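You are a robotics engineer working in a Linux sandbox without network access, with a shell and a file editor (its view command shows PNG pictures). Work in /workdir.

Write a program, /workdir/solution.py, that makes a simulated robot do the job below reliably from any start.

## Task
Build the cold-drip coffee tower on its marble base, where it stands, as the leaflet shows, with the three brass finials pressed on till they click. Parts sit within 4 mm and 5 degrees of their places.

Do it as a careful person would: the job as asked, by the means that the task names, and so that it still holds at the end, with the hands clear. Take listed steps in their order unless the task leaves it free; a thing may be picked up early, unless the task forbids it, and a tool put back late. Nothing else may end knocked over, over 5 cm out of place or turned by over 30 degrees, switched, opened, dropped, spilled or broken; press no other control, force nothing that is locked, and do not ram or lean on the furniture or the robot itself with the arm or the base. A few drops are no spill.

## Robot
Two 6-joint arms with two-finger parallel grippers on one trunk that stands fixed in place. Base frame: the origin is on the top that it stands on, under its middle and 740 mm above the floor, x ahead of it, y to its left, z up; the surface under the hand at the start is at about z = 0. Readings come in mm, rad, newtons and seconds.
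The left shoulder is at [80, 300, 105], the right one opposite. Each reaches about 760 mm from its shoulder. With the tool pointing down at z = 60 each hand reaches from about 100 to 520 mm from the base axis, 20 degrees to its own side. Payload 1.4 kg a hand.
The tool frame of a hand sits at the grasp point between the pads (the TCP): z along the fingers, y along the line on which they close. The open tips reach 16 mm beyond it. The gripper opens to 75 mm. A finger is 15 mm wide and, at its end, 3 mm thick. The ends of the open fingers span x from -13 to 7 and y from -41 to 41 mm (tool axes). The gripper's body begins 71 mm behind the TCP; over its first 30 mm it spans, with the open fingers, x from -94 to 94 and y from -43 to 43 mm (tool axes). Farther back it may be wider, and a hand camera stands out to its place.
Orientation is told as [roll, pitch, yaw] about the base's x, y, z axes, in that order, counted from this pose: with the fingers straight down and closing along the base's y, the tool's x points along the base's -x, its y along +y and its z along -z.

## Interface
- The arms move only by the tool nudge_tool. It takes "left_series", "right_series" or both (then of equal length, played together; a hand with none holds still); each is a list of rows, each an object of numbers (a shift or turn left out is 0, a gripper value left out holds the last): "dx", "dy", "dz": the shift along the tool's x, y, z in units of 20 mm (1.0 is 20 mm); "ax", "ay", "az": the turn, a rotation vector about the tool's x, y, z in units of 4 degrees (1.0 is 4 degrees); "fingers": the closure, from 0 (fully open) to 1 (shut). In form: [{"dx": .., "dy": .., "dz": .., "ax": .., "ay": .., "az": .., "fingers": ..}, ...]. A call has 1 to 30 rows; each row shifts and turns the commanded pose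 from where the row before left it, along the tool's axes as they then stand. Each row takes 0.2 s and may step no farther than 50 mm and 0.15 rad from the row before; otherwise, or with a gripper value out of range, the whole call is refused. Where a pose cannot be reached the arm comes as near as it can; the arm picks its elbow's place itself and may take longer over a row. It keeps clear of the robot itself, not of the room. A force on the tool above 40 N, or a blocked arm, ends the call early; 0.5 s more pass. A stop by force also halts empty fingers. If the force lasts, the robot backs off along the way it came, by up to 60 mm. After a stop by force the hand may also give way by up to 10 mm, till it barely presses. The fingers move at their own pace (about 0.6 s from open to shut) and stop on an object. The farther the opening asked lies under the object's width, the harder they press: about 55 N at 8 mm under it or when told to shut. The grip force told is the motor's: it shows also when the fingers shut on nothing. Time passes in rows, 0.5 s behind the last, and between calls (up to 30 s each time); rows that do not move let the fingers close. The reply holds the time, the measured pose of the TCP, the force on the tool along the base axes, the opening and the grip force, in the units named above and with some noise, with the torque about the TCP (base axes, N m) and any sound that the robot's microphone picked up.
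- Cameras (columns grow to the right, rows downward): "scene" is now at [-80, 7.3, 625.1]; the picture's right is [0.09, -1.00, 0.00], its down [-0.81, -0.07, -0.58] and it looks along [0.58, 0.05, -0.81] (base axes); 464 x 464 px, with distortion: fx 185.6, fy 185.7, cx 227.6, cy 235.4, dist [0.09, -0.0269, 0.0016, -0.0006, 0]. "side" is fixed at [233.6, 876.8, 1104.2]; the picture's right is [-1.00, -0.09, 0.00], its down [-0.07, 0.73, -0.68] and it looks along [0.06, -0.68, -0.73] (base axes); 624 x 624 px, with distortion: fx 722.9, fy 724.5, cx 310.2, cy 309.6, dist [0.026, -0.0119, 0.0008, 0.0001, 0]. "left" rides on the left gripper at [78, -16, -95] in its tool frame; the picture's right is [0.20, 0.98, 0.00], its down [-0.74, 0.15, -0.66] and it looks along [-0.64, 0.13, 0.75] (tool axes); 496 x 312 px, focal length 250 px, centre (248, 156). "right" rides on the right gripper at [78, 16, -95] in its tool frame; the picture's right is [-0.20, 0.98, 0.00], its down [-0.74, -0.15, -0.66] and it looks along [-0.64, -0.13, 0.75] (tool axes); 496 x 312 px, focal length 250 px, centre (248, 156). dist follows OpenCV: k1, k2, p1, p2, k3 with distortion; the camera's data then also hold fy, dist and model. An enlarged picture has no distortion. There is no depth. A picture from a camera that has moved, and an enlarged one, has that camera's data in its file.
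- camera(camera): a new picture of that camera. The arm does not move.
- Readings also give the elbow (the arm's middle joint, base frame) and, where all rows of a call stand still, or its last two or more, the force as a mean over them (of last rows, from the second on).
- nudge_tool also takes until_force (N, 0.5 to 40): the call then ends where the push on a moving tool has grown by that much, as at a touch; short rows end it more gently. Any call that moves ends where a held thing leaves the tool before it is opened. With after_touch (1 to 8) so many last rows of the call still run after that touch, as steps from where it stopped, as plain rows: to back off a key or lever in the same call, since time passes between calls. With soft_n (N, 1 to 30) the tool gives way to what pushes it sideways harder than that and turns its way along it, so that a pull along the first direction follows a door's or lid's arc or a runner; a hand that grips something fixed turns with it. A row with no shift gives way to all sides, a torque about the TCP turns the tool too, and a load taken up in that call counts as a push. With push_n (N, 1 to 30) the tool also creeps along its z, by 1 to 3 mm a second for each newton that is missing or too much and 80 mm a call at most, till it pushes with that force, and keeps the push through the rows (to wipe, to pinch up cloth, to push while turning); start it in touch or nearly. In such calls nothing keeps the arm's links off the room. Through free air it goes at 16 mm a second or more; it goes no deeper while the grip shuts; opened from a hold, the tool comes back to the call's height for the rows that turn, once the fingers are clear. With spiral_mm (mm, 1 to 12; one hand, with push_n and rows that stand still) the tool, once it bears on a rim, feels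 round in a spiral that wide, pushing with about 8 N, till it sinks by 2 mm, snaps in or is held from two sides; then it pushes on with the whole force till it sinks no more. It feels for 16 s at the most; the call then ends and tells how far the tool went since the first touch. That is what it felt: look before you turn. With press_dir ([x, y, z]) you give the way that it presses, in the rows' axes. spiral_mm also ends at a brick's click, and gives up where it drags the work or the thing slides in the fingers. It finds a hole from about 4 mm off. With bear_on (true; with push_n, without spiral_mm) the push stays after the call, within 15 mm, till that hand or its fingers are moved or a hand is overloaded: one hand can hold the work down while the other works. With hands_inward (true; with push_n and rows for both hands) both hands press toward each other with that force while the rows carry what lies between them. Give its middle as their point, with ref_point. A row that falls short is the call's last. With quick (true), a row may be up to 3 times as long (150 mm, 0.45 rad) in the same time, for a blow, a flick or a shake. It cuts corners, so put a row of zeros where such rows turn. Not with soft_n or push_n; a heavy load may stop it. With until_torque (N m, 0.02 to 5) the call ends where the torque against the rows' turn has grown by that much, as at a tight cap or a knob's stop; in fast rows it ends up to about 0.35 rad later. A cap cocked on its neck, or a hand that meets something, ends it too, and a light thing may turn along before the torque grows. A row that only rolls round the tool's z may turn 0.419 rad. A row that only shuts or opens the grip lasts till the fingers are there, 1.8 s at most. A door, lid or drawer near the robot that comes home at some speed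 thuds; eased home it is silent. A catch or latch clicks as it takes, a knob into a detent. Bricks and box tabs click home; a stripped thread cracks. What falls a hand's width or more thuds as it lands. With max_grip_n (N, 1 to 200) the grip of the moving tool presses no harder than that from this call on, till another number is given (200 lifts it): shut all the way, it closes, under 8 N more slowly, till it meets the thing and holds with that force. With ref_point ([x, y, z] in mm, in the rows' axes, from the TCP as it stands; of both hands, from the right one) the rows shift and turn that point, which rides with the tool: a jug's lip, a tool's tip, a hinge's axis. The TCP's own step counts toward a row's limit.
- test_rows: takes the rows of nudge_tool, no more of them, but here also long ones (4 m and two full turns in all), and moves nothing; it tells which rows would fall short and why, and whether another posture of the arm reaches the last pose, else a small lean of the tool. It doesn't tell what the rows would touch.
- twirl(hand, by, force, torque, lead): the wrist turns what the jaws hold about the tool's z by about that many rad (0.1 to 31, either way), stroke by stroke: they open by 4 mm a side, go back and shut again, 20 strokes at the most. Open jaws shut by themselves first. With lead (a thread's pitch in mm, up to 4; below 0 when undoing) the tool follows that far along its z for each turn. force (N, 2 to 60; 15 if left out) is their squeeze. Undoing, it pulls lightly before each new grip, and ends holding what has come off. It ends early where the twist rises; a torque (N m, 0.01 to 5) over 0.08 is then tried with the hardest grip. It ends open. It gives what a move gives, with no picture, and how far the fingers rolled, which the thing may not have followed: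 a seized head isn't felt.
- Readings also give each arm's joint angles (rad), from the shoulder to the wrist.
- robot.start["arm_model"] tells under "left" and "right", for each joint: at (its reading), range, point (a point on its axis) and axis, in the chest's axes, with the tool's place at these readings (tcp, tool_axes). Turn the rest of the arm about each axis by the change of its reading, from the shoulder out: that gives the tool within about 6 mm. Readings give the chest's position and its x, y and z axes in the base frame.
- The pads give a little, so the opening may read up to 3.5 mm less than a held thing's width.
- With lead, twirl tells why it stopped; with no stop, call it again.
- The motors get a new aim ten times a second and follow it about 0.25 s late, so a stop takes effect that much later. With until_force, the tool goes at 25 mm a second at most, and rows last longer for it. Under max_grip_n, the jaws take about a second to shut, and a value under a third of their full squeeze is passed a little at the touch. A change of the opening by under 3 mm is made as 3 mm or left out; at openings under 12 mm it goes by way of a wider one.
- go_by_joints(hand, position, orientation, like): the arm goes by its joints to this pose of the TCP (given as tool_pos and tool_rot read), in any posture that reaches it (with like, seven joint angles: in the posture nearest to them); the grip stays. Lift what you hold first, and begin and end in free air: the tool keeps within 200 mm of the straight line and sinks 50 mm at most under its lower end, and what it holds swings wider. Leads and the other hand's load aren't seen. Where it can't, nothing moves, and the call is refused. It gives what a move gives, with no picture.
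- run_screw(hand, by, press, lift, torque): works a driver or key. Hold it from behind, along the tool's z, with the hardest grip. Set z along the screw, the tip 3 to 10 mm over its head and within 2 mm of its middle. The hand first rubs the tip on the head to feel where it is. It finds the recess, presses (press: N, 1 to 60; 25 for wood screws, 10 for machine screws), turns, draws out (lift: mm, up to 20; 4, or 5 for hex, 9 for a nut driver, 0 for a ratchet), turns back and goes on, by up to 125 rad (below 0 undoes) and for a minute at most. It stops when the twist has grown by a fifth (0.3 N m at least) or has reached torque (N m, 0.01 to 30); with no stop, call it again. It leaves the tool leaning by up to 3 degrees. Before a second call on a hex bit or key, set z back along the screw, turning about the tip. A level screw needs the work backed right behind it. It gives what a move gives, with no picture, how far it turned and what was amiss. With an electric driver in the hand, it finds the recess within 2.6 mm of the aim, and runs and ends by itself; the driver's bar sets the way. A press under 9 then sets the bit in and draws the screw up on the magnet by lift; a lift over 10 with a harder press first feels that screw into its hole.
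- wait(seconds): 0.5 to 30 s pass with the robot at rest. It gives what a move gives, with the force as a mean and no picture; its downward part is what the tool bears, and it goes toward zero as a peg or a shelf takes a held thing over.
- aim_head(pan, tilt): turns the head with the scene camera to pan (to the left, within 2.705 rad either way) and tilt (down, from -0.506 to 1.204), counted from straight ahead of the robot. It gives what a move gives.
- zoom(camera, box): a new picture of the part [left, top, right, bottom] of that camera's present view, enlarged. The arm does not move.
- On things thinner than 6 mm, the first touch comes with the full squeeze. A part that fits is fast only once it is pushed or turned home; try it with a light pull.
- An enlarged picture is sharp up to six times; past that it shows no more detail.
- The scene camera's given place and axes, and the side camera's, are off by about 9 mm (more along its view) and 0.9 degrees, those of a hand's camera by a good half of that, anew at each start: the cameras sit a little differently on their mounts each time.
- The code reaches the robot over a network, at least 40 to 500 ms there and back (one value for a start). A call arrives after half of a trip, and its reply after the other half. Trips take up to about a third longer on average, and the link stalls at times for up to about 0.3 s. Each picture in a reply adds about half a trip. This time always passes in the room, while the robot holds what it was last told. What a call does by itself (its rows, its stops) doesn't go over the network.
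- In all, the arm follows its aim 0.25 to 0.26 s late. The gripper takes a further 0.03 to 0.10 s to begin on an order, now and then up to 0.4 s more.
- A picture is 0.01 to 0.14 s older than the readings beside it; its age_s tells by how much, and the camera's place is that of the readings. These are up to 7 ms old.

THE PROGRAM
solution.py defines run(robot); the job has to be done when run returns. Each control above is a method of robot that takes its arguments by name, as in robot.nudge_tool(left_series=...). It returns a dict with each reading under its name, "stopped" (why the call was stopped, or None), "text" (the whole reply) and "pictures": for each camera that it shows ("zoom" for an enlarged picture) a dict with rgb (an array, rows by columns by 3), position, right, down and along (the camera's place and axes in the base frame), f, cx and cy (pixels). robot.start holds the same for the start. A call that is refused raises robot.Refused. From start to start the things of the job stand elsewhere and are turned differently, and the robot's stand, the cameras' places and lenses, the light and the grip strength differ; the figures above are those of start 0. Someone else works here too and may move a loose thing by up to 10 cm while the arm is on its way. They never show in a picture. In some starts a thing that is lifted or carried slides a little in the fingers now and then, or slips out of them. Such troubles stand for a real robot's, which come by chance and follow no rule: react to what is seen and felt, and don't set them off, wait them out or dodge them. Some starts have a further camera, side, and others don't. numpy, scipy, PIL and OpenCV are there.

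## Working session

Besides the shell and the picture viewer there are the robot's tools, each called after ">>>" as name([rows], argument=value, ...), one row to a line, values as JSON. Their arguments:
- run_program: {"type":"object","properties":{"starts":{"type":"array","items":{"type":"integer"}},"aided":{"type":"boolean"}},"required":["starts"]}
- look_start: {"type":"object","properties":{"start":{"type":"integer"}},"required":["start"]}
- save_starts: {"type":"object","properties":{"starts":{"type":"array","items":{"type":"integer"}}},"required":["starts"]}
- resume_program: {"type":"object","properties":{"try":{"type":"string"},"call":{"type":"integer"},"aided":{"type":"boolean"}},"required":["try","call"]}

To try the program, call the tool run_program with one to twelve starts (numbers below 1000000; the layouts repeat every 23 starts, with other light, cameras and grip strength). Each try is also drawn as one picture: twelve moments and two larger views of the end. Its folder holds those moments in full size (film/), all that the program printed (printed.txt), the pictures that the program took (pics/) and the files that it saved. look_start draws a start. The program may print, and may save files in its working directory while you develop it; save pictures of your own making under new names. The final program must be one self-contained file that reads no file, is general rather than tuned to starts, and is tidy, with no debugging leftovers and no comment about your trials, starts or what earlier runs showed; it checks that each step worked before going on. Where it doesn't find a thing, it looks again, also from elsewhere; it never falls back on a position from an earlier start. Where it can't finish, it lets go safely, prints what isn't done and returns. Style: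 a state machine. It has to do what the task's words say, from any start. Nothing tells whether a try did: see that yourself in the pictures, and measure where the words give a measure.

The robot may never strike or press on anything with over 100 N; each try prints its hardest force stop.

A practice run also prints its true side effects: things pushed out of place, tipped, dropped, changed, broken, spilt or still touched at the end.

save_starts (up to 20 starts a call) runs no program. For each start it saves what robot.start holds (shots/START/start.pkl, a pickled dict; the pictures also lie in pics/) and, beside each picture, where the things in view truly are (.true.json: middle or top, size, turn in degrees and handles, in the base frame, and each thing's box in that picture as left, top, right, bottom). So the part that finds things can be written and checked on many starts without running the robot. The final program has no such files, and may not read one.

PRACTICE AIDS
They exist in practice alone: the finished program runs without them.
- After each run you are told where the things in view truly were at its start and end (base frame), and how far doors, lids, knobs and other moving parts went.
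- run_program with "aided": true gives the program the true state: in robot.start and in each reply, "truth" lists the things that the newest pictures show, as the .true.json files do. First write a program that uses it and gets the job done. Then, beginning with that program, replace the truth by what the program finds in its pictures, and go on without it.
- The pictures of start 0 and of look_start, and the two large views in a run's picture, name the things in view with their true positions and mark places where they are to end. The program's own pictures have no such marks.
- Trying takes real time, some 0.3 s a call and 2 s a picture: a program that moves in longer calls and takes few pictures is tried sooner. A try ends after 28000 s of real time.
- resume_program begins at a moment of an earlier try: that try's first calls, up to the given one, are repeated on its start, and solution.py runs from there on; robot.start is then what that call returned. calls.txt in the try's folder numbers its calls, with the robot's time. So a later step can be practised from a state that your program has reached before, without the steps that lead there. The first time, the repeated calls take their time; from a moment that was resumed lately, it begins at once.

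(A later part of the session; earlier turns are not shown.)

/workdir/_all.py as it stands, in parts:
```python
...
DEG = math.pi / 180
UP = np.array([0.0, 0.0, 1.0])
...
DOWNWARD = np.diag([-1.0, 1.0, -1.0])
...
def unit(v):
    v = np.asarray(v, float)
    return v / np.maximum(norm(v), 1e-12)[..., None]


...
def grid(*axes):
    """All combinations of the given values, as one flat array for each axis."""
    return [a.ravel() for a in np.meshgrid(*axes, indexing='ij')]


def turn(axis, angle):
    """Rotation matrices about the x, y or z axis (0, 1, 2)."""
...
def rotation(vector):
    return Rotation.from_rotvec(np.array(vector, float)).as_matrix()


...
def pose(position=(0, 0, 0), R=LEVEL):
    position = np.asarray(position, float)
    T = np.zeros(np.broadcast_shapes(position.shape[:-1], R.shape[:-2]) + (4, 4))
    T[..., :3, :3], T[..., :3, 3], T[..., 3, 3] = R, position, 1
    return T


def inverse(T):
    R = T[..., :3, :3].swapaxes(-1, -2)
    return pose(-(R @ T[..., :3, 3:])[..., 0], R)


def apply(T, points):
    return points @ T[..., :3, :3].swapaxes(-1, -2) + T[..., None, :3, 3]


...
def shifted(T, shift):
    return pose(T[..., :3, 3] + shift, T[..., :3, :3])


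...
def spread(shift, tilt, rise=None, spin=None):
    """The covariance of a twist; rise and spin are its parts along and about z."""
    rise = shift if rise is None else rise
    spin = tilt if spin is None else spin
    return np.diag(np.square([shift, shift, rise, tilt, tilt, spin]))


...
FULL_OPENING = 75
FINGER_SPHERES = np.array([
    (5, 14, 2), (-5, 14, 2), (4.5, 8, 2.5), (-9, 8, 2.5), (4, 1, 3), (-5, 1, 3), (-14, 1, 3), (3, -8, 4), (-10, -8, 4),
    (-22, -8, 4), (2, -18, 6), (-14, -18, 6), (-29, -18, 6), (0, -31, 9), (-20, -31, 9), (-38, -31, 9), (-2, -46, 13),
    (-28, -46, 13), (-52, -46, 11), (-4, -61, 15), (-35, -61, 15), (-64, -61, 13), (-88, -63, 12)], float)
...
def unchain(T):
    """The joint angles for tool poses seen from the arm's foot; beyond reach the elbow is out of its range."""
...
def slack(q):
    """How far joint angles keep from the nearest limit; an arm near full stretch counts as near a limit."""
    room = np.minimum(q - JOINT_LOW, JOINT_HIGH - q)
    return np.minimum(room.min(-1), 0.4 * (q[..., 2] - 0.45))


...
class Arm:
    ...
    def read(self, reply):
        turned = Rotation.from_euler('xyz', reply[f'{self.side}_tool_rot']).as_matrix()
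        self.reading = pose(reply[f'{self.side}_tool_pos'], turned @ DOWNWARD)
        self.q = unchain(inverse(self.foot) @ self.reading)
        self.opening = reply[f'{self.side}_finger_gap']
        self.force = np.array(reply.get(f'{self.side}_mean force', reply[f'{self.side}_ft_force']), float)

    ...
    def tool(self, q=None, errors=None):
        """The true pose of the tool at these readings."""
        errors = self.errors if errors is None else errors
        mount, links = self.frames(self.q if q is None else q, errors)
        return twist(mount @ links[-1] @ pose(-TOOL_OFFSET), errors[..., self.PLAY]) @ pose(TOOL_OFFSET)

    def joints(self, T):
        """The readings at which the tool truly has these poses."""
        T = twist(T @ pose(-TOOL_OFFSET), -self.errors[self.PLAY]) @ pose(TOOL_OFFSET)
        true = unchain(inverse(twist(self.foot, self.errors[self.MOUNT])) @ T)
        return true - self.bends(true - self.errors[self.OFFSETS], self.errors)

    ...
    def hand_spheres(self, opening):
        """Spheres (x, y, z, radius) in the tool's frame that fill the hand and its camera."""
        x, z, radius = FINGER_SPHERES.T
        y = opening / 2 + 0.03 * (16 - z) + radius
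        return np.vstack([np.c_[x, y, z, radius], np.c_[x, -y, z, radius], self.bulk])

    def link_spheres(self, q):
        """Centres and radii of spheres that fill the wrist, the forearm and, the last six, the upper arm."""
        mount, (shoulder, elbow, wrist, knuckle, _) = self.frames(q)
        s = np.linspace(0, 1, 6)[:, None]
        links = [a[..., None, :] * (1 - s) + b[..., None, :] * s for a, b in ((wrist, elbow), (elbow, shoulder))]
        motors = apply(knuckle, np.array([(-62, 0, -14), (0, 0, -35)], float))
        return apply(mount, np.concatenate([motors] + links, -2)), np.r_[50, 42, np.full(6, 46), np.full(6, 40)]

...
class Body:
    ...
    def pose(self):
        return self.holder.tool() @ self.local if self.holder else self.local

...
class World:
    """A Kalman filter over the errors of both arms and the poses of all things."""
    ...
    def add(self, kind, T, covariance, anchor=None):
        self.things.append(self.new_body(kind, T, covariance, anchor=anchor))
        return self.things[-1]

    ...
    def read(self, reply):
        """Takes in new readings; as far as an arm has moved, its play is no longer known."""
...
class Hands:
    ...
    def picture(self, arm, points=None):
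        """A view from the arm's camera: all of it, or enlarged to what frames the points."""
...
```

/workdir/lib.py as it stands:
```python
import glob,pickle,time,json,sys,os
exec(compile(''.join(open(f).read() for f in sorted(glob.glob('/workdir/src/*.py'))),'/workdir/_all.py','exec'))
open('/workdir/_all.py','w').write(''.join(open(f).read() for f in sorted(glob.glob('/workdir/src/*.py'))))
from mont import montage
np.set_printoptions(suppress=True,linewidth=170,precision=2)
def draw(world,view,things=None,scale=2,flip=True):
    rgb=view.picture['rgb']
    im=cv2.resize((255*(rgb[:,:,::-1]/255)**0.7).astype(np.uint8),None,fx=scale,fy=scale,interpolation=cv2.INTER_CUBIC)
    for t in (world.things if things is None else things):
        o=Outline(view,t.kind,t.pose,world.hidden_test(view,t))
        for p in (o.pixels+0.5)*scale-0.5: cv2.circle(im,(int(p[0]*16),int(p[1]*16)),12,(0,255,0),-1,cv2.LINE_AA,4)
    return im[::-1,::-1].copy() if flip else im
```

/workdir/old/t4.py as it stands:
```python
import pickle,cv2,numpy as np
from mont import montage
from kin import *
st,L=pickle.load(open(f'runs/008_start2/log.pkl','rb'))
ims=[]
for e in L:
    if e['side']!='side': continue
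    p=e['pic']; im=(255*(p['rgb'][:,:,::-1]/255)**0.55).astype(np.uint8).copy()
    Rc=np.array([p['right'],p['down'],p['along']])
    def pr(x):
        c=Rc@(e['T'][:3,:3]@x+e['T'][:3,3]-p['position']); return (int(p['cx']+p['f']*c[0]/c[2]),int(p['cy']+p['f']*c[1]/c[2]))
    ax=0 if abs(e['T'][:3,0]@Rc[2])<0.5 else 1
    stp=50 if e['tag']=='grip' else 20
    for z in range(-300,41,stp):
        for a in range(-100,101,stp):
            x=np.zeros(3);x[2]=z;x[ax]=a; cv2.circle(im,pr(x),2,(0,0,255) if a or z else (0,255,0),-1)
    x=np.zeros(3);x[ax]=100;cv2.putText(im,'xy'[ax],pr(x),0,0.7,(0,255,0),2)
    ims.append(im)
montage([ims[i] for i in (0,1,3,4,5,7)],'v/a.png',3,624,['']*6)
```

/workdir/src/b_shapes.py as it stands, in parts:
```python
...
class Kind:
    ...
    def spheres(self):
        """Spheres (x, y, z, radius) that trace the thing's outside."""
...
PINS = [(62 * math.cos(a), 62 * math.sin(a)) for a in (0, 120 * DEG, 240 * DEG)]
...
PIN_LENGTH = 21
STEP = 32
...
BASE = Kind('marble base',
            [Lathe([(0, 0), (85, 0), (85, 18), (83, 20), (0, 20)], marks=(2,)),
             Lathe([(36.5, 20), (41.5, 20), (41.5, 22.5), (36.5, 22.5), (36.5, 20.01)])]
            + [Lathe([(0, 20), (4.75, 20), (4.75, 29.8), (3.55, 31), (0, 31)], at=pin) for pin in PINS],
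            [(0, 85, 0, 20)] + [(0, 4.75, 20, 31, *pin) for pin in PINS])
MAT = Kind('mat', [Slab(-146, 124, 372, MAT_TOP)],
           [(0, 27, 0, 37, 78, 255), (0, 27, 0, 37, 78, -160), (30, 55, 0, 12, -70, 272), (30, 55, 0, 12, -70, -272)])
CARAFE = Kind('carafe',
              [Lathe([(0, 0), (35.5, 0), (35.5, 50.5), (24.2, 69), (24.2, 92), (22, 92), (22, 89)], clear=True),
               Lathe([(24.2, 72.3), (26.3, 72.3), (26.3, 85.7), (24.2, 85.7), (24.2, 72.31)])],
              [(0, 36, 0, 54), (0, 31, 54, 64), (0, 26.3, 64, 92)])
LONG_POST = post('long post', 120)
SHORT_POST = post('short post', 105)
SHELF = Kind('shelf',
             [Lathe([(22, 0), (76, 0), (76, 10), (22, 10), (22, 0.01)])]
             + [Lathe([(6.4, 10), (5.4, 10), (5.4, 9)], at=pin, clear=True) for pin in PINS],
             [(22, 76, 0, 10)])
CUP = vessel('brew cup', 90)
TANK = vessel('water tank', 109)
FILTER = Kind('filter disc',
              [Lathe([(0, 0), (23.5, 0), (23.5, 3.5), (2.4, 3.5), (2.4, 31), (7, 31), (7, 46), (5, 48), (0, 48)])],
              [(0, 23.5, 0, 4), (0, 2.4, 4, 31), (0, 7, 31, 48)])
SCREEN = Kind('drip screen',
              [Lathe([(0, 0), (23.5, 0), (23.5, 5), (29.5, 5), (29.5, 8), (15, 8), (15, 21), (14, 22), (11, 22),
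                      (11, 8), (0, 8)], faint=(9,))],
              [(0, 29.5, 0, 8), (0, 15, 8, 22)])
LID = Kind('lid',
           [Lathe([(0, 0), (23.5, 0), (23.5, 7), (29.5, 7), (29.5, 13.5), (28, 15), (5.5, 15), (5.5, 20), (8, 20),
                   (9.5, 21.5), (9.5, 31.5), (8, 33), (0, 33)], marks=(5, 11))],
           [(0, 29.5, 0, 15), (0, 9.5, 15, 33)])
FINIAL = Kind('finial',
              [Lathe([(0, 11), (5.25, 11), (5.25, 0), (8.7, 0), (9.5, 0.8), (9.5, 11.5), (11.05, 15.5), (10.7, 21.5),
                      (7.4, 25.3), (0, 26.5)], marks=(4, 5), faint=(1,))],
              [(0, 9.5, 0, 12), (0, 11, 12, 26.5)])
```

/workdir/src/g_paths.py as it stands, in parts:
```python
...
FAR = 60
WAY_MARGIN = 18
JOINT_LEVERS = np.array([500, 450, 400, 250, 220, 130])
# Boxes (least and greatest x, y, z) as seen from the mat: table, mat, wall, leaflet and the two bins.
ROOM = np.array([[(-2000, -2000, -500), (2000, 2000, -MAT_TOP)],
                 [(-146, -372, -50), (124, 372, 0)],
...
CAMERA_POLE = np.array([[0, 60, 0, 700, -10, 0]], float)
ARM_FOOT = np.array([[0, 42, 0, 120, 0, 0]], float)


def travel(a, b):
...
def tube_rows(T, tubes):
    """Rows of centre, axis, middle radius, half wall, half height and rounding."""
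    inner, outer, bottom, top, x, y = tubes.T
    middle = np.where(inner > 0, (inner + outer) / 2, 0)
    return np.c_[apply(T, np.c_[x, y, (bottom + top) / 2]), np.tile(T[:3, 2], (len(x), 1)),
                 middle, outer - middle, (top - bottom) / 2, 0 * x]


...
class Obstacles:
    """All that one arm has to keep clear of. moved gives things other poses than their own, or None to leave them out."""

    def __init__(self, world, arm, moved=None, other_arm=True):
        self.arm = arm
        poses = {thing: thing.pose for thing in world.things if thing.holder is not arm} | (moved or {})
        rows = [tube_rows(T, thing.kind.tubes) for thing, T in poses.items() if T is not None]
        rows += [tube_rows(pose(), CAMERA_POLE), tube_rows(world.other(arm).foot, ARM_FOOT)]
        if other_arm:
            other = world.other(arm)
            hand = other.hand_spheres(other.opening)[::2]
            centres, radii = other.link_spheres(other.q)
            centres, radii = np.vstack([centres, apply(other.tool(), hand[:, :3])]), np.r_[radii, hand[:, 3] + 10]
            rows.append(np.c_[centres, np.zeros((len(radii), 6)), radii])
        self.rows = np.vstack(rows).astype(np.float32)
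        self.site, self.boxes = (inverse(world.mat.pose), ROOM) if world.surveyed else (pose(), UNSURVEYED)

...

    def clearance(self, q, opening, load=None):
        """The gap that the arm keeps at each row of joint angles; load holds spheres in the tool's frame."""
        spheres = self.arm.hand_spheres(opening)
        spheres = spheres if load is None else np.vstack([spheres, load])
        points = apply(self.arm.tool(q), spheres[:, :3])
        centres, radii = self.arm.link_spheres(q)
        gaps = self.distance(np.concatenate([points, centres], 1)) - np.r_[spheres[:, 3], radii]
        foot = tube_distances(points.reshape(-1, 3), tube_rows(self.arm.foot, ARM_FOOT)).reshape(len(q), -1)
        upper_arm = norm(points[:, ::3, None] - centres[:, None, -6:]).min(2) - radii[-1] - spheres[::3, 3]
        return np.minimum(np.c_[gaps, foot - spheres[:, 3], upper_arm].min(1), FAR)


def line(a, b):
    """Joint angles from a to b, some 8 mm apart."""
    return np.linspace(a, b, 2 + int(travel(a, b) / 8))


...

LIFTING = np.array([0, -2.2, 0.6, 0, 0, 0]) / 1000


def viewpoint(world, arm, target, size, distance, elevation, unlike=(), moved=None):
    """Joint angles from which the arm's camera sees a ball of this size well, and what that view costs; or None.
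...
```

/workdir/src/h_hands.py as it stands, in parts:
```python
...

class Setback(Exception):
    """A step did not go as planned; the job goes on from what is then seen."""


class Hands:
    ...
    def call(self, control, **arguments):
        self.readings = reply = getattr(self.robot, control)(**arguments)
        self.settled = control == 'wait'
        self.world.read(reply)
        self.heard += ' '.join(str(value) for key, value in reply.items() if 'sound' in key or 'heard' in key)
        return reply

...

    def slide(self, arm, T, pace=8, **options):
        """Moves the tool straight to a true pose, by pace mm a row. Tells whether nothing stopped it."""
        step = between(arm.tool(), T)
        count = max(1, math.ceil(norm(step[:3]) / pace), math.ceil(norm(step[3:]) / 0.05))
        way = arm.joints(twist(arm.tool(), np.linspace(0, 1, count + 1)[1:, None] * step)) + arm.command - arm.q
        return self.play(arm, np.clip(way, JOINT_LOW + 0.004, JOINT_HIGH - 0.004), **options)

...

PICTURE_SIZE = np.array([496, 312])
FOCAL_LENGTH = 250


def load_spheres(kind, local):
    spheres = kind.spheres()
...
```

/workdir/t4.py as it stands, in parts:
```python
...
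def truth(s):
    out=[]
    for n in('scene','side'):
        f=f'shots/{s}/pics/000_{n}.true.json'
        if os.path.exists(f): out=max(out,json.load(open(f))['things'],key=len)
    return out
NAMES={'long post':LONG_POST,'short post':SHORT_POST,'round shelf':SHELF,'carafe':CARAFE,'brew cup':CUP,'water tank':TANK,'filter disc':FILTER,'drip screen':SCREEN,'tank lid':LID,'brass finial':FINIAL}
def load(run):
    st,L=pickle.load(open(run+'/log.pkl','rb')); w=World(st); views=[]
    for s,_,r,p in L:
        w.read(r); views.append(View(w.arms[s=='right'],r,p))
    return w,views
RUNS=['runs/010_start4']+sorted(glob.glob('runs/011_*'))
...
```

View /workdir/start0/pics/000_scene.png

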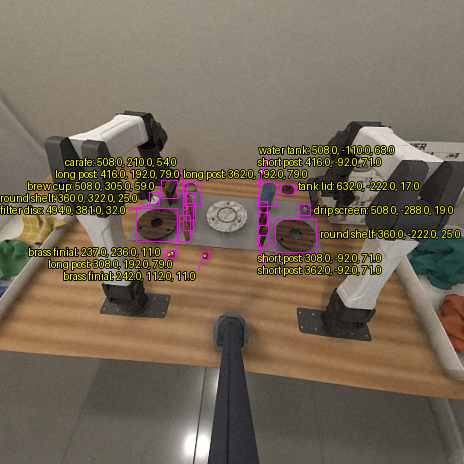

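View /workdir/start0/pics/000_side.png

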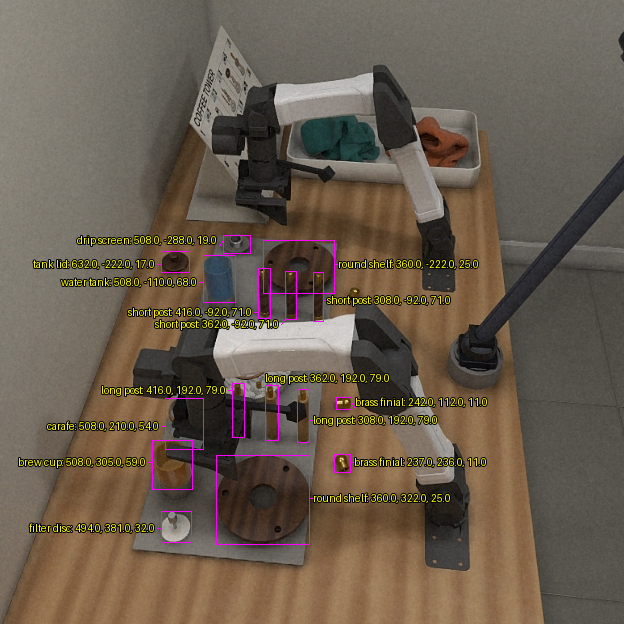

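```bash
cd /workdir && cat mont.py && cat > t6.py <<'EOF'
from t4 import *
cal=pickle.load(open('cal.pkl','rb'))
run=sys.argv[1]
w,views=load(run)
ims=[(255*(v.picture['rgb'][::-1,::-1,::-1]/255)**0.7).astype(np.uint8) for v in views]
rows=[np.hstack(ims[i:i+3]) for i in range(0,18,3)]
cv2.imwrite('v/s.png',np.vstack(rows))
EOF
python t6.py runs/011_start6; python -c "
from t4 import *
for t in truth(6): print(t)
" | cut -c1-330
```

```text
import sys,cv2,numpy as np
def montage(files,out,cols=3,w=600,labels=None):
    ims=[]
    for i,f in enumerate(files):
        im=cv2.imread(f) if isinstance(f,str) else f
        s=w/im.shape[1]; im=cv2.resize(im,None,fx=s,fy=s,interpolation=cv2.INTER_CUBIC if s>1 else cv2.INTER_AREA)
        lab=labels[i] if labels else (f[-32:] if isinstance(f,str) else str(i))
        cv2.putText(im,lab,(4,14),0,0.45,(0,255,255),1)
        ims.append(im)
    h=max(i.shape[0] for i in ims)
    rows=(len(ims)+cols-1)//cols
    M=np.zeros((rows*h,cols*w,3),np.uint8)
    for k,im in enumerate(ims):
        M[k//cols*h:k//cols*h+im.shape[0],k%cols*w:k%cols*w+im.shape[1]]=im[:, :w]
    cv2.imwrite(out,M)
if __name__=='__main__':
    montage(sys.argv[4:],sys.argv[1],int(sys.argv[2]),int(sys.argv[3]))
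{'name': 'long post', 'centre': [308.0, 142.0, 79.0], 'size': [19.0, 19.0, 141.0], 'yaw': -90.0, 'tilt': 0, 'foot_top_z': [8.0, 149.0], 'box': [228, 268, 236, 306]}
{'name': 'short post', 'centre': [308.0, -142.0, 71.0], 'size': [19.0, 19.0, 126.0], 'yaw': -90.0, 'tilt': 0, 'foot_top_z': [8.0, 134.0], 'box': [215, 201, 221, 235]}
{'name': 'long post', 'centre': [362.0, 142.0, 79.0], 'size': [19.0, 19.0, 141.0], 'yaw': -90.0, 'tilt': 0, 'foot_top_z': [8.0, 149.0], 'box': [208, 274, 215, 309]}
{'name': 'short post', 'centre': [362.0, -142.0, 71.0], 'size': [19.0, 19.0, 126.0], 'yaw': -90.0, 'tilt': 0, 'foot_top_z': [8.0, 134.0], 'box': [197, 203, 203, 236]}
{'name': 'long post', 'centre': [416.0, 142.0, 79.0], 'size': [19.0, 19.0, 141.0], 'yaw': -90.0, 'tilt': 0, 'foot_top_z': [8.0, 149.0]}
{'name': 'short post', 'centre': [416.0, -142.0, 71.0], 'size': [19.0, 19.0, 126.0], 'yaw': -90.0, 'tilt': 0, 'foot_top_z': [8.0, 134.0], 'box': [178, 204, 186, 238]}
{'name': 'round shelf', 'centre': [360.0, 272.0, 25.0], 'size': [152.0, 150.0, 10.0], 'yaw': -90.0, 'tilt': 0, 'foot_top_z': [20.0, 30.0], 'box': [189, 316, 249, 368]}
{'name': 'round shelf', 'centre': [357.0, -273.0, 25.0], 'size': [152.0, 150.0, 10.0], 'yaw': -91.0, 'tilt': 0, 'foot_top_z': [20.0, 30.0], 'box': [173, 186, 221, 219]}
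{'name': 'carafe', 'centre': [508.0, 160.0, 54.0], 'size': [72.0, 72.0, 92.0], 'yaw': -90.0, 'tilt': 0, 'foot_top_z': [8.0, 100.0], 'box': [144, 303, 163, 323]}
{'name': 'brew cup', 'centre': [508.0, 255.0, 59.0], 'size': [57.0, 56.0, 90.0], 'yaw': -90.0, 'tilt': 0, 'foot_top_z': [14.0, 104.0], 'box': [147, 314, 171, 347]}
{'name': 'water tank', 'centre': [479.0, -265.0, 36.0], 'size': [57.0, 56.0, 109.0], 'yaw': -16.0, 'tilt': 90, 'foot_top_z': [2.0, 70.0], 'box': [148, 186, 171, 217]}
{'name': 'filter disc', 'centre': [504.0, 365.0, 32.0], 'size': [47.0, 47.0, 48.0], 'yaw': 6.0, 'tilt': 0, 'foot_top_z': [8.0, 56.0], 'box': [156, 370, 175, 392]}
{'name': 'drip screen', 'centre': [508.0, -338.0, 19.0], 'size': [59.0, 59.0, 22.0], 'yaw': -90.0, 'tilt': 0, 'foot_top_z': [8.0, 30.0], 'box': [139, 189, 154, 201]}
{'name': 'tank lid', 'centre': [574.0, -236.0, 21.0], 'size': [59.0, 59.0, 33.0], 'yaw': 169.0, 'tilt': 13, 'foot_top_z': [-3.0, 45.0], 'box': [121, 211, 139, 226]}
{'name': 'brass finial', 'centre': [301.0, 56.0, 21.0], 'size': [22.0, 22.0, 26.0], 'yaw': 90.0, 'tilt': 0, 'foot_top_z': [8.0, 35.0], 'box': [226, 272, 230, 283]}
{'name': 'brass finial', 'centre': [250.0, 24.0, 11.0], 'size': [22.0, 22.0, 26.0], 'yaw': 39.0, 'tilt': 84, 'foot_top_z': [-1.0, 23.0], 'box': [240, 265, 250, 275]}
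```

View /workdir/v/s.png

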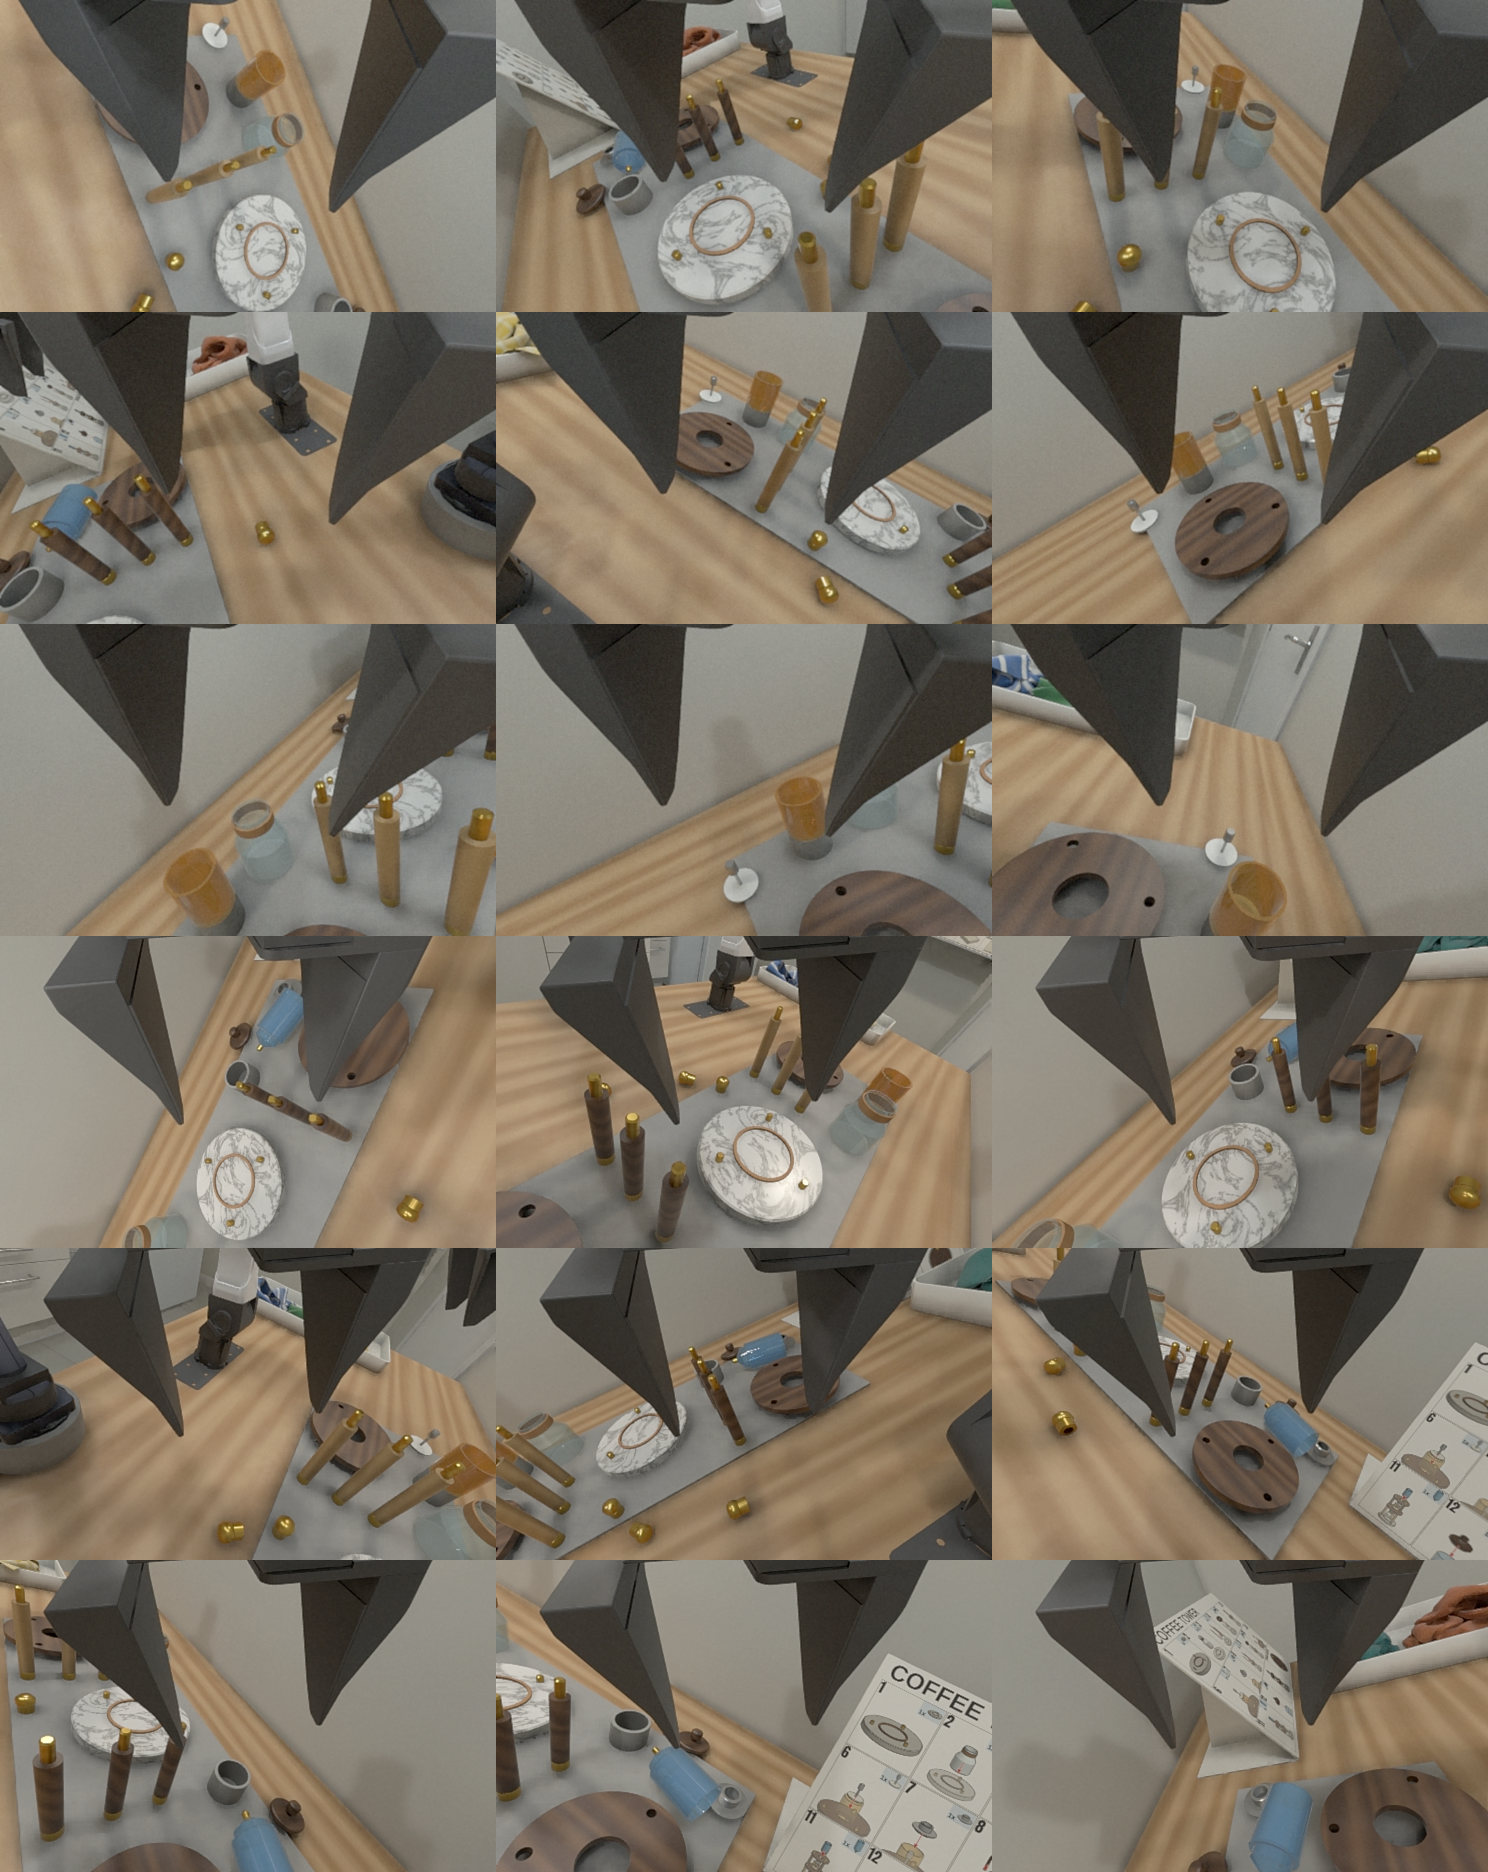

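```bash
cd /workdir && python - <<'EOF'
import re
p='src/g_paths.py'; s=open(p).read()
s=s.replace('''LIFTING = np.array([0, -2.2, 0.6, 0, 0, 0]) / 1000


''','')
s=s.replace('''JOINT_LEVERS = np.array([500, 450, 400, 250, 220, 130])
''','''JOINT_LEVERS = np.array([500, 450, 400, 250, 220, 130])
LIFTING = np.array([0, -2.2, 0.6, 0, 0, 0]) / 1000
''')
s=s.replace('''    def __init__(self, world, arm, moved=None, other_arm=True):''','''    def __init__(self, world, arm, moved=None, parked=False):''')
s=s.replace('''    """All that one arm has to keep clear of. moved gives things other poses than their own, or None to leave them out."""
''','''    """All that one arm has to keep clear of.

    moved gives things other poses than their own, or None to leave them out; parked has the other arm at its rest.
    """
''')
s=s.replace('''        rows += [tube_rows(pose(), CAMERA_POLE), tube_rows(world.other(arm).foot, ARM_FOOT)]
        if other_arm:
            other = world.other(arm)
            hand = other.hand_spheres(other.opening)[::2]
            centres, radii = other.link_spheres(other.q)
            centres, radii = np.vstack([centres, apply(other.tool(), hand[:, :3])]), np.r_[radii, hand[:, 3] + 10]
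            rows.append(np.c_[centres, np.zeros((len(radii), 6)), radii])
''','''        other = world.other(arm)
        q, hand = REST if parked else other.q, other.hand_spheres(other.opening)[::2]
        centres, radii = other.link_spheres(q)
        centres, radii = np.vstack([centres, apply(other.tool(q), hand[:, :3])]), np.r_[radii, hand[:, 3] + 10]
        rows += [tube_rows(pose(), CAMERA_POLE), tube_rows(other.foot, ARM_FOOT),
                 np.c_[centres, np.zeros((len(radii), 6)), radii]]
''')
s=s.replace('''    def clearance(self, q, opening, load=None):
        """The gap that the arm keeps at each row of joint angles; load holds spheres in the tool's frame."""
''','''    def clearance(self, q, opening, load=None):
        """The gap that the arm keeps at each row of joint angles; load holds spheres in the tool's frame."""
        return np.minimum(*self.gaps(q, opening, load))

    def gaps(self, q, opening, load=None):
        """The same for the fingers and for all the rest."""
''')
s=s.replace('''        return np.minimum(np.c_[gaps, foot - spheres[:, 3], upper_arm].min(1), FAR)
''','''        fingers, rest = np.split(gaps, [2 * len(FINGER_SPHERES)], 1)
        return fingers.min(1, initial=FAR), np.c_[rest, foot - spheres[:, 3], upper_arm].min(1, initial=FAR)
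''')
s=s.replace('''ARM_FOOT = np.array([[0, 42, 0, 120, 0, 0]], float)
''','''ARM_FOOT = np.array([[0, 42, 0, 120, 0, 0]], float)
REST = unchain(pose((250, 0, 270), turn(1, -33 * DEG) @ DOWNWARD))
''')
open(p,'w').write(s)
p='src/h_hands.py'; s=open(p).read()
s=s.replace('''PICTURE_SIZE = np.array([496, 312])
FOCAL_LENGTH = 250


''','')
s=s.replace('''class Setback(Exception):''','''PICTURE_SIZE = np.array([496, 312])
FOCAL_LENGTH = 250


class Setback(Exception):''')
s=s.replace('''    def slide(self, arm, T, pace=8, **options):
        """Moves the tool straight to a true pose, by pace mm a row. Tells whether nothing stopped it."""
''','''    def slide(self, arm, T, pace=8, lead=None, **options):
        """Moves the tool straight to a true pose, by pace mm a row. Tells whether nothing stopped it.

        The command runs ahead of the soft joints by lead, or else by as much as it does now.
        """
        lead = arm.command - arm.q if lead is None else lead
''')
s=s.replace("step)) + arm.command - arm.q","step)) + lead")
s=s.replace('''        self.world.read(reply)
''','''        self.world.read(reply)
        dbg_call(self, control, arguments, reply)  #dbg
''')
open(p,'w').write(s)
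EOF
cat > src/i_grasps.py <<'EOF'
# ------------------------------------------------------------------------------------------------------ grasps

@dataclass
class Handling:
    """How a kind of part is handled.

    grips are (height on its axis, width there, mm toward the fingertips, mm off its axis), the best one first.
    depth is how far it goes into its seat, squeeze the force of the grip, room the gap at each open finger,
    leeway how far it may be tilted when it is let go, and period the spin after which it fits again.
    """
    grips: list
    depth: float
    squeeze: float = 200
    room: float = 8
    leeway: float = 0
    period: float = 15 * DEG

    def opening(self, grip):
        return min(grip[1] + 2 * self.room, FULL_OPENING)


POST_HANDLING = Handling([(height, 18.6, 3, 0) for height in (58, 75, 92)], depth=11)
HANDLING = {
    CARAFE: Handling([(80, 52.6, 5, 0)], depth=3, squeeze=30, room=10),
    LONG_POST: POST_HANDLING,
    SHORT_POST: POST_HANDLING,
    SHELF: Handling([(8, 58, 8, 47), (8, 58, 8, -47)], depth=PIN_LENGTH, room=7, period=120 * DEG),
    CUP: Handling([(70, 56, 0, 0)], depth=STEP, squeeze=30, room=9),
    FILTER: Handling([(43, 14, 9, 0)], depth=55, room=5),
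    SCREEN: Handling([(21, 30, 9, 0)], depth=5),
    FINIAL: Handling([(17, 22, 8, 0)], depth=11),
    TANK: Handling([(68, 56, 0, 0), (88, 56, 0, 0)], depth=STEP, squeeze=30, room=9),
    LID: Handling([(28, 19, 8, 0)], depth=7, leeway=16 * DEG),
}
SLANT_STEP = 5 * DEG
SLANTS = np.arange(-180 * DEG, 179 * DEG, SLANT_STEP)
SPINS = np.arange(0, 359 * DEG, 15 * DEG)
HOVER = 14
STAND_OFF = 40


@dataclass
class Plan:
    """One arm's way to move a part: grasp is the tool's pose in the part's frame; rest is a stop on the way."""
    cost: float
    arm: Arm = None
    part: Body = None
    grip: tuple = None
    grasp: np.ndarray = None
    rest: np.ndarray = None


def grasp_poses(kind):
    """The tool's poses in a part's frame, by grip, slant and spin, and what each grip and slant costs."""
    grips = np.array(HANDLING[kind].grips, float)
    height, _, pad, offset = grips.T
    centres, tips = pose(np.c_[0 * pad, offset, height]), pose(-pad[:, None] * UP)
    grasps = centres[:, None] @ pose(R=turn(1, -SLANTS) @ DOWNWARD) @ tips[:, None]
    costs = 0.4 * np.abs(SLANTS - 45 * DEG) + 0.25 * np.arange(len(grips))[:, None] * (offset[:, None] == 0)
    return pose(R=turn(2, SPINS)) @ grasps[:, :, None], costs


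def stance_costs(obstacles, tools, opening, rise):
    """What it costs the arm to work at these tool poses and rise mm above them; inf where it can't."""
    arm, shape, tools = obstacles.arm, tools.shape[:-2], tools.reshape(-1, 4, 4)
    costs = np.full(len(tools), np.inf)
    q = arm.joints(tools)
    room = np.minimum(slack(q), slack(arm.joints(shifted(tools, rise * UP))))
    lowest = apply(tools, arm.bulk[:, :3])[..., 2] - arm.bulk[:, 3]
    able = np.flatnonzero((room > 0.025) & (lowest.min(1) > 0))
    if len(able):
        fingers, rest = obstacles.gaps(q[able], opening)
        cost = (0.04 / (room[able] - 0.01) + 1.5 * np.exp(-fingers / 3) + 3 * np.exp(-rest / 10)
                + 0.15 * np.sum(q[able, 4:] ** 2, 1))
        costs[able] = np.where((fingers > 0) & (rest > 2), cost, np.inf)
    return costs.reshape(shape)


def station(world, arm, part, T, wanted=None):
    """The stance costs for all grasps of a part at this pose, or for the wanted grips and slants alone."""
    handling, (grasps, _) = HANDLING[part.kind], grasp_poses(part.kind)
    costs = np.full(grasps.shape[:3], np.inf)
    wanted = np.ones(grasps.shape[:2], bool) if wanted is None else wanted
    if wanted.any():
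        obstacles = Obstacles(world, arm, {part: T}, parked=True)
        rise = min(handling.depth, 35) + HOVER
        costs[wanted] = stance_costs(obstacles, T @ grasps[wanted], handling.opening(handling.grips[0]), rise)
    return costs


def arrival(costs, handling, leeway):
    """What it costs to bring a part in each grasp to a station: it may be spun on the way, and tilted a little."""
    repeat = round(handling.period / SPINS[1])
    costs = np.min([np.roll(costs, k, 2) for k in range(0, len(SPINS), repeat)], 0)
    reach = int(leeway / SLANT_STEP)
    return np.min([np.roll(costs, k, 1) + 0.5 * abs(k) for k in range(-reach, reach + 1)], 0)


def best_plan(arm, part, costs, rest=None):
    grasps, preference = grasp_poses(part.kind)
    costs = costs + preference[..., None]
    index = np.unravel_index(np.argmin(costs), costs.shape)
    return Plan(costs[index], arm, part, HANDLING[part.kind].grips[index[0]], grasps[index], rest)


def plan_move(world, parts, seat):
    """The cheapest way to bring one of these parts, all of one kind, straight to the seat."""
    handling, plans = HANDLING[parts[0].kind], []
    for arm in world.arms:
        there = arrival(station(world, arm, parts[0], seat), handling, handling.leeway)
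        for part in parts:
            plans.append(best_plan(arm, part, there + station(world, arm, part, part.pose, np.isfinite(there).any(2))))
    return min(plans, key=lambda plan: plan.cost)


def plan_placing(world, arm, seat, leeway):
    """The pose, seen from the seat, in which the arm can best set down what it holds; None if there is none."""
    part, handling = arm.held, HANDLING[arm.held.kind]
    reach = int(leeway / (2 * DEG))
    spins, tilts = grid(np.arange(0, 359 * DEG, handling.period), np.arange(-reach, reach + 1) * 2 * DEG)
    tilted = rotation(tilts[:, None] * unit(part.local[1, :3] * [1, 1, 0]))
    fits = pose(0.8 * part.kind.radius * np.abs(np.sin(tilts))[:, None] * UP, turn(2, spins) @ tilted)
    obstacles = Obstacles(world, arm, parked=True)
    costs = stance_costs(obstacles, seat @ fits @ inverse(part.local), arm.opening + handling.room,
                         handling.depth + HOVER / 2) + 0.15 * np.abs(tilts) / DEG
    return fits[np.argmin(costs)] if np.isfinite(costs.min()) else None


def stand_off(world, arm, tool, opening):
    """A pose of the tool from which the open hand comes to this pose, or to which it leaves, on a free straight line."""
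    angles = np.arange(-60, 61, 15) * DEG
    ways = np.outer(np.sin(angles), tool[:3, 0]) - np.outer(np.cos(angles), tool[:3, 2])
    lengths = np.array([0.15, 0.3, 0.5, 0.75, 1]) * STAND_OFF
    poses = shifted(tool, ways[:, None] * lengths[:, None])
    q = arm.joints(poses.reshape(-1, 4, 4))
    fingers, rest = (gaps.reshape(len(ways), -1) for gaps in Obstacles(world, arm).gaps(q, opening))
    costs = (np.sum(np.exp(-fingers / 3) + 2 * np.exp(-rest / 8), 1) + 0.1 * np.abs(angles)
             + 100 * np.maximum(0.04 - slack(q), 0).reshape(len(ways), -1).max(1))
    return poses[np.argmin(costs), -1]


EOF
cat > t7.py <<'EOF'
from t4 import *
cal=pickle.load(open('cal.pkl','rb')); KN={k.name:k for k in (BASE,MAT,*NAMES.values())}
def truepose(t):
    K=NAMES[t['name']]
    R=turn(2,t['yaw']*DEG+np.pi)@turn(1,t['tilt']*DEG) if K is not SHELF else turn(2,(t['yaw']+90)*DEG)
    return K,pose(t['centre'],R)@pose((0,0,-K.height/2))
def build(s):
    st,L=pickle.load(open(RUNS[0]+'/log.pkl','rb')); w=World(st); tr=truth(s)
    O=np.array([t for t in tr if t['name']=='short post'][0]['centre'][:2])+[52,142]
    w.base=w.add(BASE,pose((O[0]+70,O[1],8)),spread(1,1)); w.mat=w.add(MAT,w.base.pose,spread(1,1)); w.surveyed=True
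    for t in tr: w.add(*truepose(t),spread(1,1))
    return w
if __name__=='__main__':
  for s in map(int,sys.argv[1:]):
    w=build(s); B=w.base.pose; t0=time.time(); done=set()
    seq=[(CARAFE,(0,0,20))]+[(LONG_POST,(*PINS[i],20)) for i in (0,2,1)]+[(SHELF,(0,0,140)),(CUP,(0,0,118)),(FILTER,(0,0,153)),(SCREEN,(0,0,203))]+[(SHORT_POST,(*PINS[i],150)) for i in (0,1,2)]+[(SHELF,(0,0,255))]+[(FINIAL,(*PINS[i],265)) for i in (0,1,2)]+[(TANK,(0,0,233)),(LID,(0,0,335))]
    out=[]
    for K,p in seq:
        parts=[t for t in w.things if t.kind is K and t not in done]
        if not parts: continue
        pl=plan_move(w,parts,B@pose(p)); G=pl.grasp
        out.append('%s:%s%.1f a%d h%d'%(K.name.split()[0][:5],pl.arm.side[0],pl.cost,round(math.atan2(-G[2,0],-G[2,2])/DEG),pl.grip[0]))
        pl.part.local=B@pose(p); done.add(pl.part)
    print(s,' | '.join(out),round(time.time()-t0,1))
EOF
python t7.py 0 1 3 4 6; python -c "
from t4 import *
print(REST/DEG,slack(REST))
cal=pickle.load(open('cal.pkl','rb'))
for n,T in cal['runs/011_start0'][1]:
    if n=='shelf': print(T)
"
```

```text
0 caraf:l0.7 a45 h80 | long:l1.1 a50 h92 | long:l0.9 a60 h75 | long:l0.9 a60 h75 | shelf:l0.6 a35 h8 | brew:l0.5 a45 h70 | filte:l2.1 a35 h43 | drip:r1.9 a45 h21 | short:l0.9 a55 h75 | short:l0.7 a60 h58 | short:r0.8 a55 h58 | shelf:l1.1 a45 h8 | finia:l1.7 a80 h17 | finia:l1.9 a60 h17 | water:r1.1 a70 h88 | lid:linf a-180 h28 7.0
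1 caraf:l0.8 a50 h80 | long:r1.0 a50 h92 | long:l0.9 a60 h75 | long:l0.9 a60 h75 | shelf:r0.6 a35 h8 | brew:l0.6 a50 h70 | filte:linf a-180 h43 | drip:r1.6 a45 h21 | short:r0.9 a50 h75 | short:r0.8 a60 h58 | short:r0.7 a55 h58 | shelf:r1.1 a45 h8 | finia:l1.8 a75 h17 | finia:l1.6 a70 h17 | water:r1.0 a65 h88 | lid:r3.6 a45 h28 6.6
3 caraf:l0.7 a50 h80 | long:l1.1 a50 h92 | long:l0.9 a60 h75 | long:l0.9 a60 h75 | shelf:l0.6 a40 h8 | brew:l0.5 a45 h70 | filte:linf a-180 h43 | drip:r2.0 a45 h21 | short:l0.9 a55 h75 | short:l0.8 a60 h58 | short:r0.7 a55 h58 | shelf:r1.6 a50 h8 | finia:r2.0 a85 h17 | finia:r1.9 a90 h17 | water:r1.0 a70 h88 | lid:r3.5 a50 h28 6.6
4 caraf:l0.7 a25 h80 | long:l1.1 a45 h92 | long:l1.0 a60 h75 | long:l0.9 a60 h75 | shelf:l0.6 a40 h8 | brew:l0.5 a45 h70 | filte:l1.7 a30 h43 | drip:r2.0 a45 h21 | short:l0.8 a50 h75 | short:l0.7 a60 h58 | short:r0.8 a55 h58 | shelf:l0.8 a40 h8 | finia:r2.1 a85 h17 | finia:l4.1 a-60 h17 | water:r1.1 a70 h88 | lid:l3.6 a50 h28 7.0
6 caraf:l0.7 a45 h80 | long:l1.1 a50 h92 | long:l0.9 a60 h75 | long:l0.9 a60 h75 | shelf:r0.6 a40 h8 | brew:l0.6 a45 h70 | filte:linf a-180 h43 | drip:r3.1 a40 h21 | short:l0.9 a55 h75 | short:l0.8 a60 h58 | short:r0.7 a55 h58 | shelf:l1.6 a50 h8 | finia:l1.7 a75 h17 | finia:l0.8 a45 h17 | water:linf a-180 h68 | lid:r2.3 a60 h28 6.4
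[  0.   -16.6   87.33  76.27  -0.     0.  ] 0.2048115658033709
[[  1.     0.     0.   367.15]
 [ -0.     1.    -0.   324.66]
 [ -0.     0.     1.    20.15]
 [  0.     0.     0.     1.  ]]
[[   1.      0.     -0.    365.8 ]
 [  -0.      1.      0.   -222.13]
 [   0.     -0.      1.     20.49]
 [   0.      0.      0.      1.  ]]
```

```bash
cd /workdir && cat > t8.py <<'EOF'
from t7 import *
for s in (0,1,3,4):
    w=build(s); B=w.base.pose
    cup=[t for t in w.things if t.kind is CUP][0]; cup.local=B@pose((0,0,118))
    f=[t for t in w.things if t.kind is FILTER][0]
    for arm in w.arms:
        c=station(w,arm,f,f.pose).min(2)[0]; print(s,arm.side,'pick',[(int(round(a/DEG)),round(x,1)) for a,x in zip(SLANTS,c) if x<9 and a>15*DEG])
        for fall in (0,5,10):
            c=station(w,arm,f,B@pose((0,0,153+fall))).min(2)[0]; print('   ',fall,[(int(round(a/DEG)),round(x,1)) for a,x in zip(SLANTS,c) if x<9])
w=build(0); B=w.base.pose
f=[t for t in w.things if t.kind is LID][0]
for arm in w.arms:
    c=station(w,arm,f,f.pose).min(2)[0]; print(arm.side,'pick',[(int(round(a/DEG)),round(x,1)) for a,x in zip(SLANTS,c) if x<9 and a>15*DEG])
    c=station(w,arm,f,B@pose((0,0,335))).min(2)[0]; print('   ',[(int(round(a/DEG)),round(x,1)) for a,x in zip(SLANTS,c) if x<9])
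EOF
python t8.py | sed 's/np.float64//g'
```

```text
0 left pick [(20, (0.4)), (25, (0.4)), (30, (0.4)), (35, (0.4)), (40, (0.4)), (45, (0.5)), (50, (0.6)), (55, (0.7)), (60, (1.2)), (65, (2.4))]
    0 [(35, (1.7))]
    5 [(35, (1.0)), (40, (1.1)), (45, (1.5))]
    10 [(35, (0.8)), (40, (0.5)), (45, (0.5)), (50, (0.7)), (55, (1.0)), (60, (1.5))]
0 right pick []
    0 []
    5 [(45, (1.8))]
    10 [(45, (0.8)), (50, (0.7)), (55, (1.0)), (60, (1.5))]
1 left pick [(20, (0.4)), (25, (0.4)), (30, (0.4)), (35, (0.4)), (40, (0.4)), (45, (0.4)), (50, (0.4)), (55, (0.5)), (60, (0.5)), (65, (0.7)), (70, (0.9)), (75, (1.1)), (80, (1.9))]
    0 []
    5 [(45, (1.8))]
    10 [(45, (0.8)), (50, (0.7)), (55, (1.0)), (60, (1.5))]
1 right pick []
    0 [(35, (1.7))]
    5 [(35, (1.0)), (40, (1.1)), (45, (1.5))]
    10 [(35, (0.8)), (40, (0.5)), (45, (0.5)), (50, (0.7)), (55, (1.0)), (60, (1.5))]
3 left pick [(25, (2.6)), (30, (0.7)), (35, (0.6)), (40, (0.6)), (45, (0.7)), (50, (1.2)), (55, (2.9))]
    0 []
    5 [(40, (1.3)), (45, (1.6))]
    10 [(40, (0.8)), (45, (0.6)), (50, (0.7)), (55, (1.0)), (60, (1.5))]
3 right pick [(65, (1.7)), (70, (1.4)), (75, (2.8))]
    0 []
    5 [(40, (1.3)), (45, (1.6))]
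    10 [(40, (0.8)), (45, (0.6)), (50, (0.7)), (55, (1.0)), (60, (1.5))]
4 left pick [(20, (0.4)), (25, (0.4)), (30, (0.4)), (35, (0.4)), (40, (0.4)), (45, (0.6)), (50, (0.6)), (55, (0.7)), (60, (1.1)), (65, (2.4))]
    0 [(25, (2.0)), (30, (1.3)), (35, (1.5))]
    5 [(30, (0.7)), (35, (0.7)), (40, (1.0)), (45, (1.5))]
    10 [(30, (0.6)), (35, (0.4)), (40, (0.4)), (45, (0.5)), (50, (0.6)), (55, (0.9)), (60, (1.5))]
4 right pick []
    0 []
    5 [(45, (1.8))]
    10 [(45, (0.9)), (50, (0.8)), (55, (1.0)), (60, (1.5))]
left pick []
    [(60, (1.2)), (65, (0.6)), (70, (0.5)), (75, (0.5)), (80, (0.4)), (85, (0.3)), (90, (0.3)), (95, (0.4)), (100, (0.7)), (105, (1.2))]
right pick [(30, (1.5)), (35, (0.8)), (40, (0.8)), (45, (1.0)), (50, (1.7))]
    [(70, (0.7)), (75, (0.5)), (80, (0.4)), (85, (0.4)), (90, (0.3)), (95, (0.4)), (100, (0.7)), (105, (1.3))]
```

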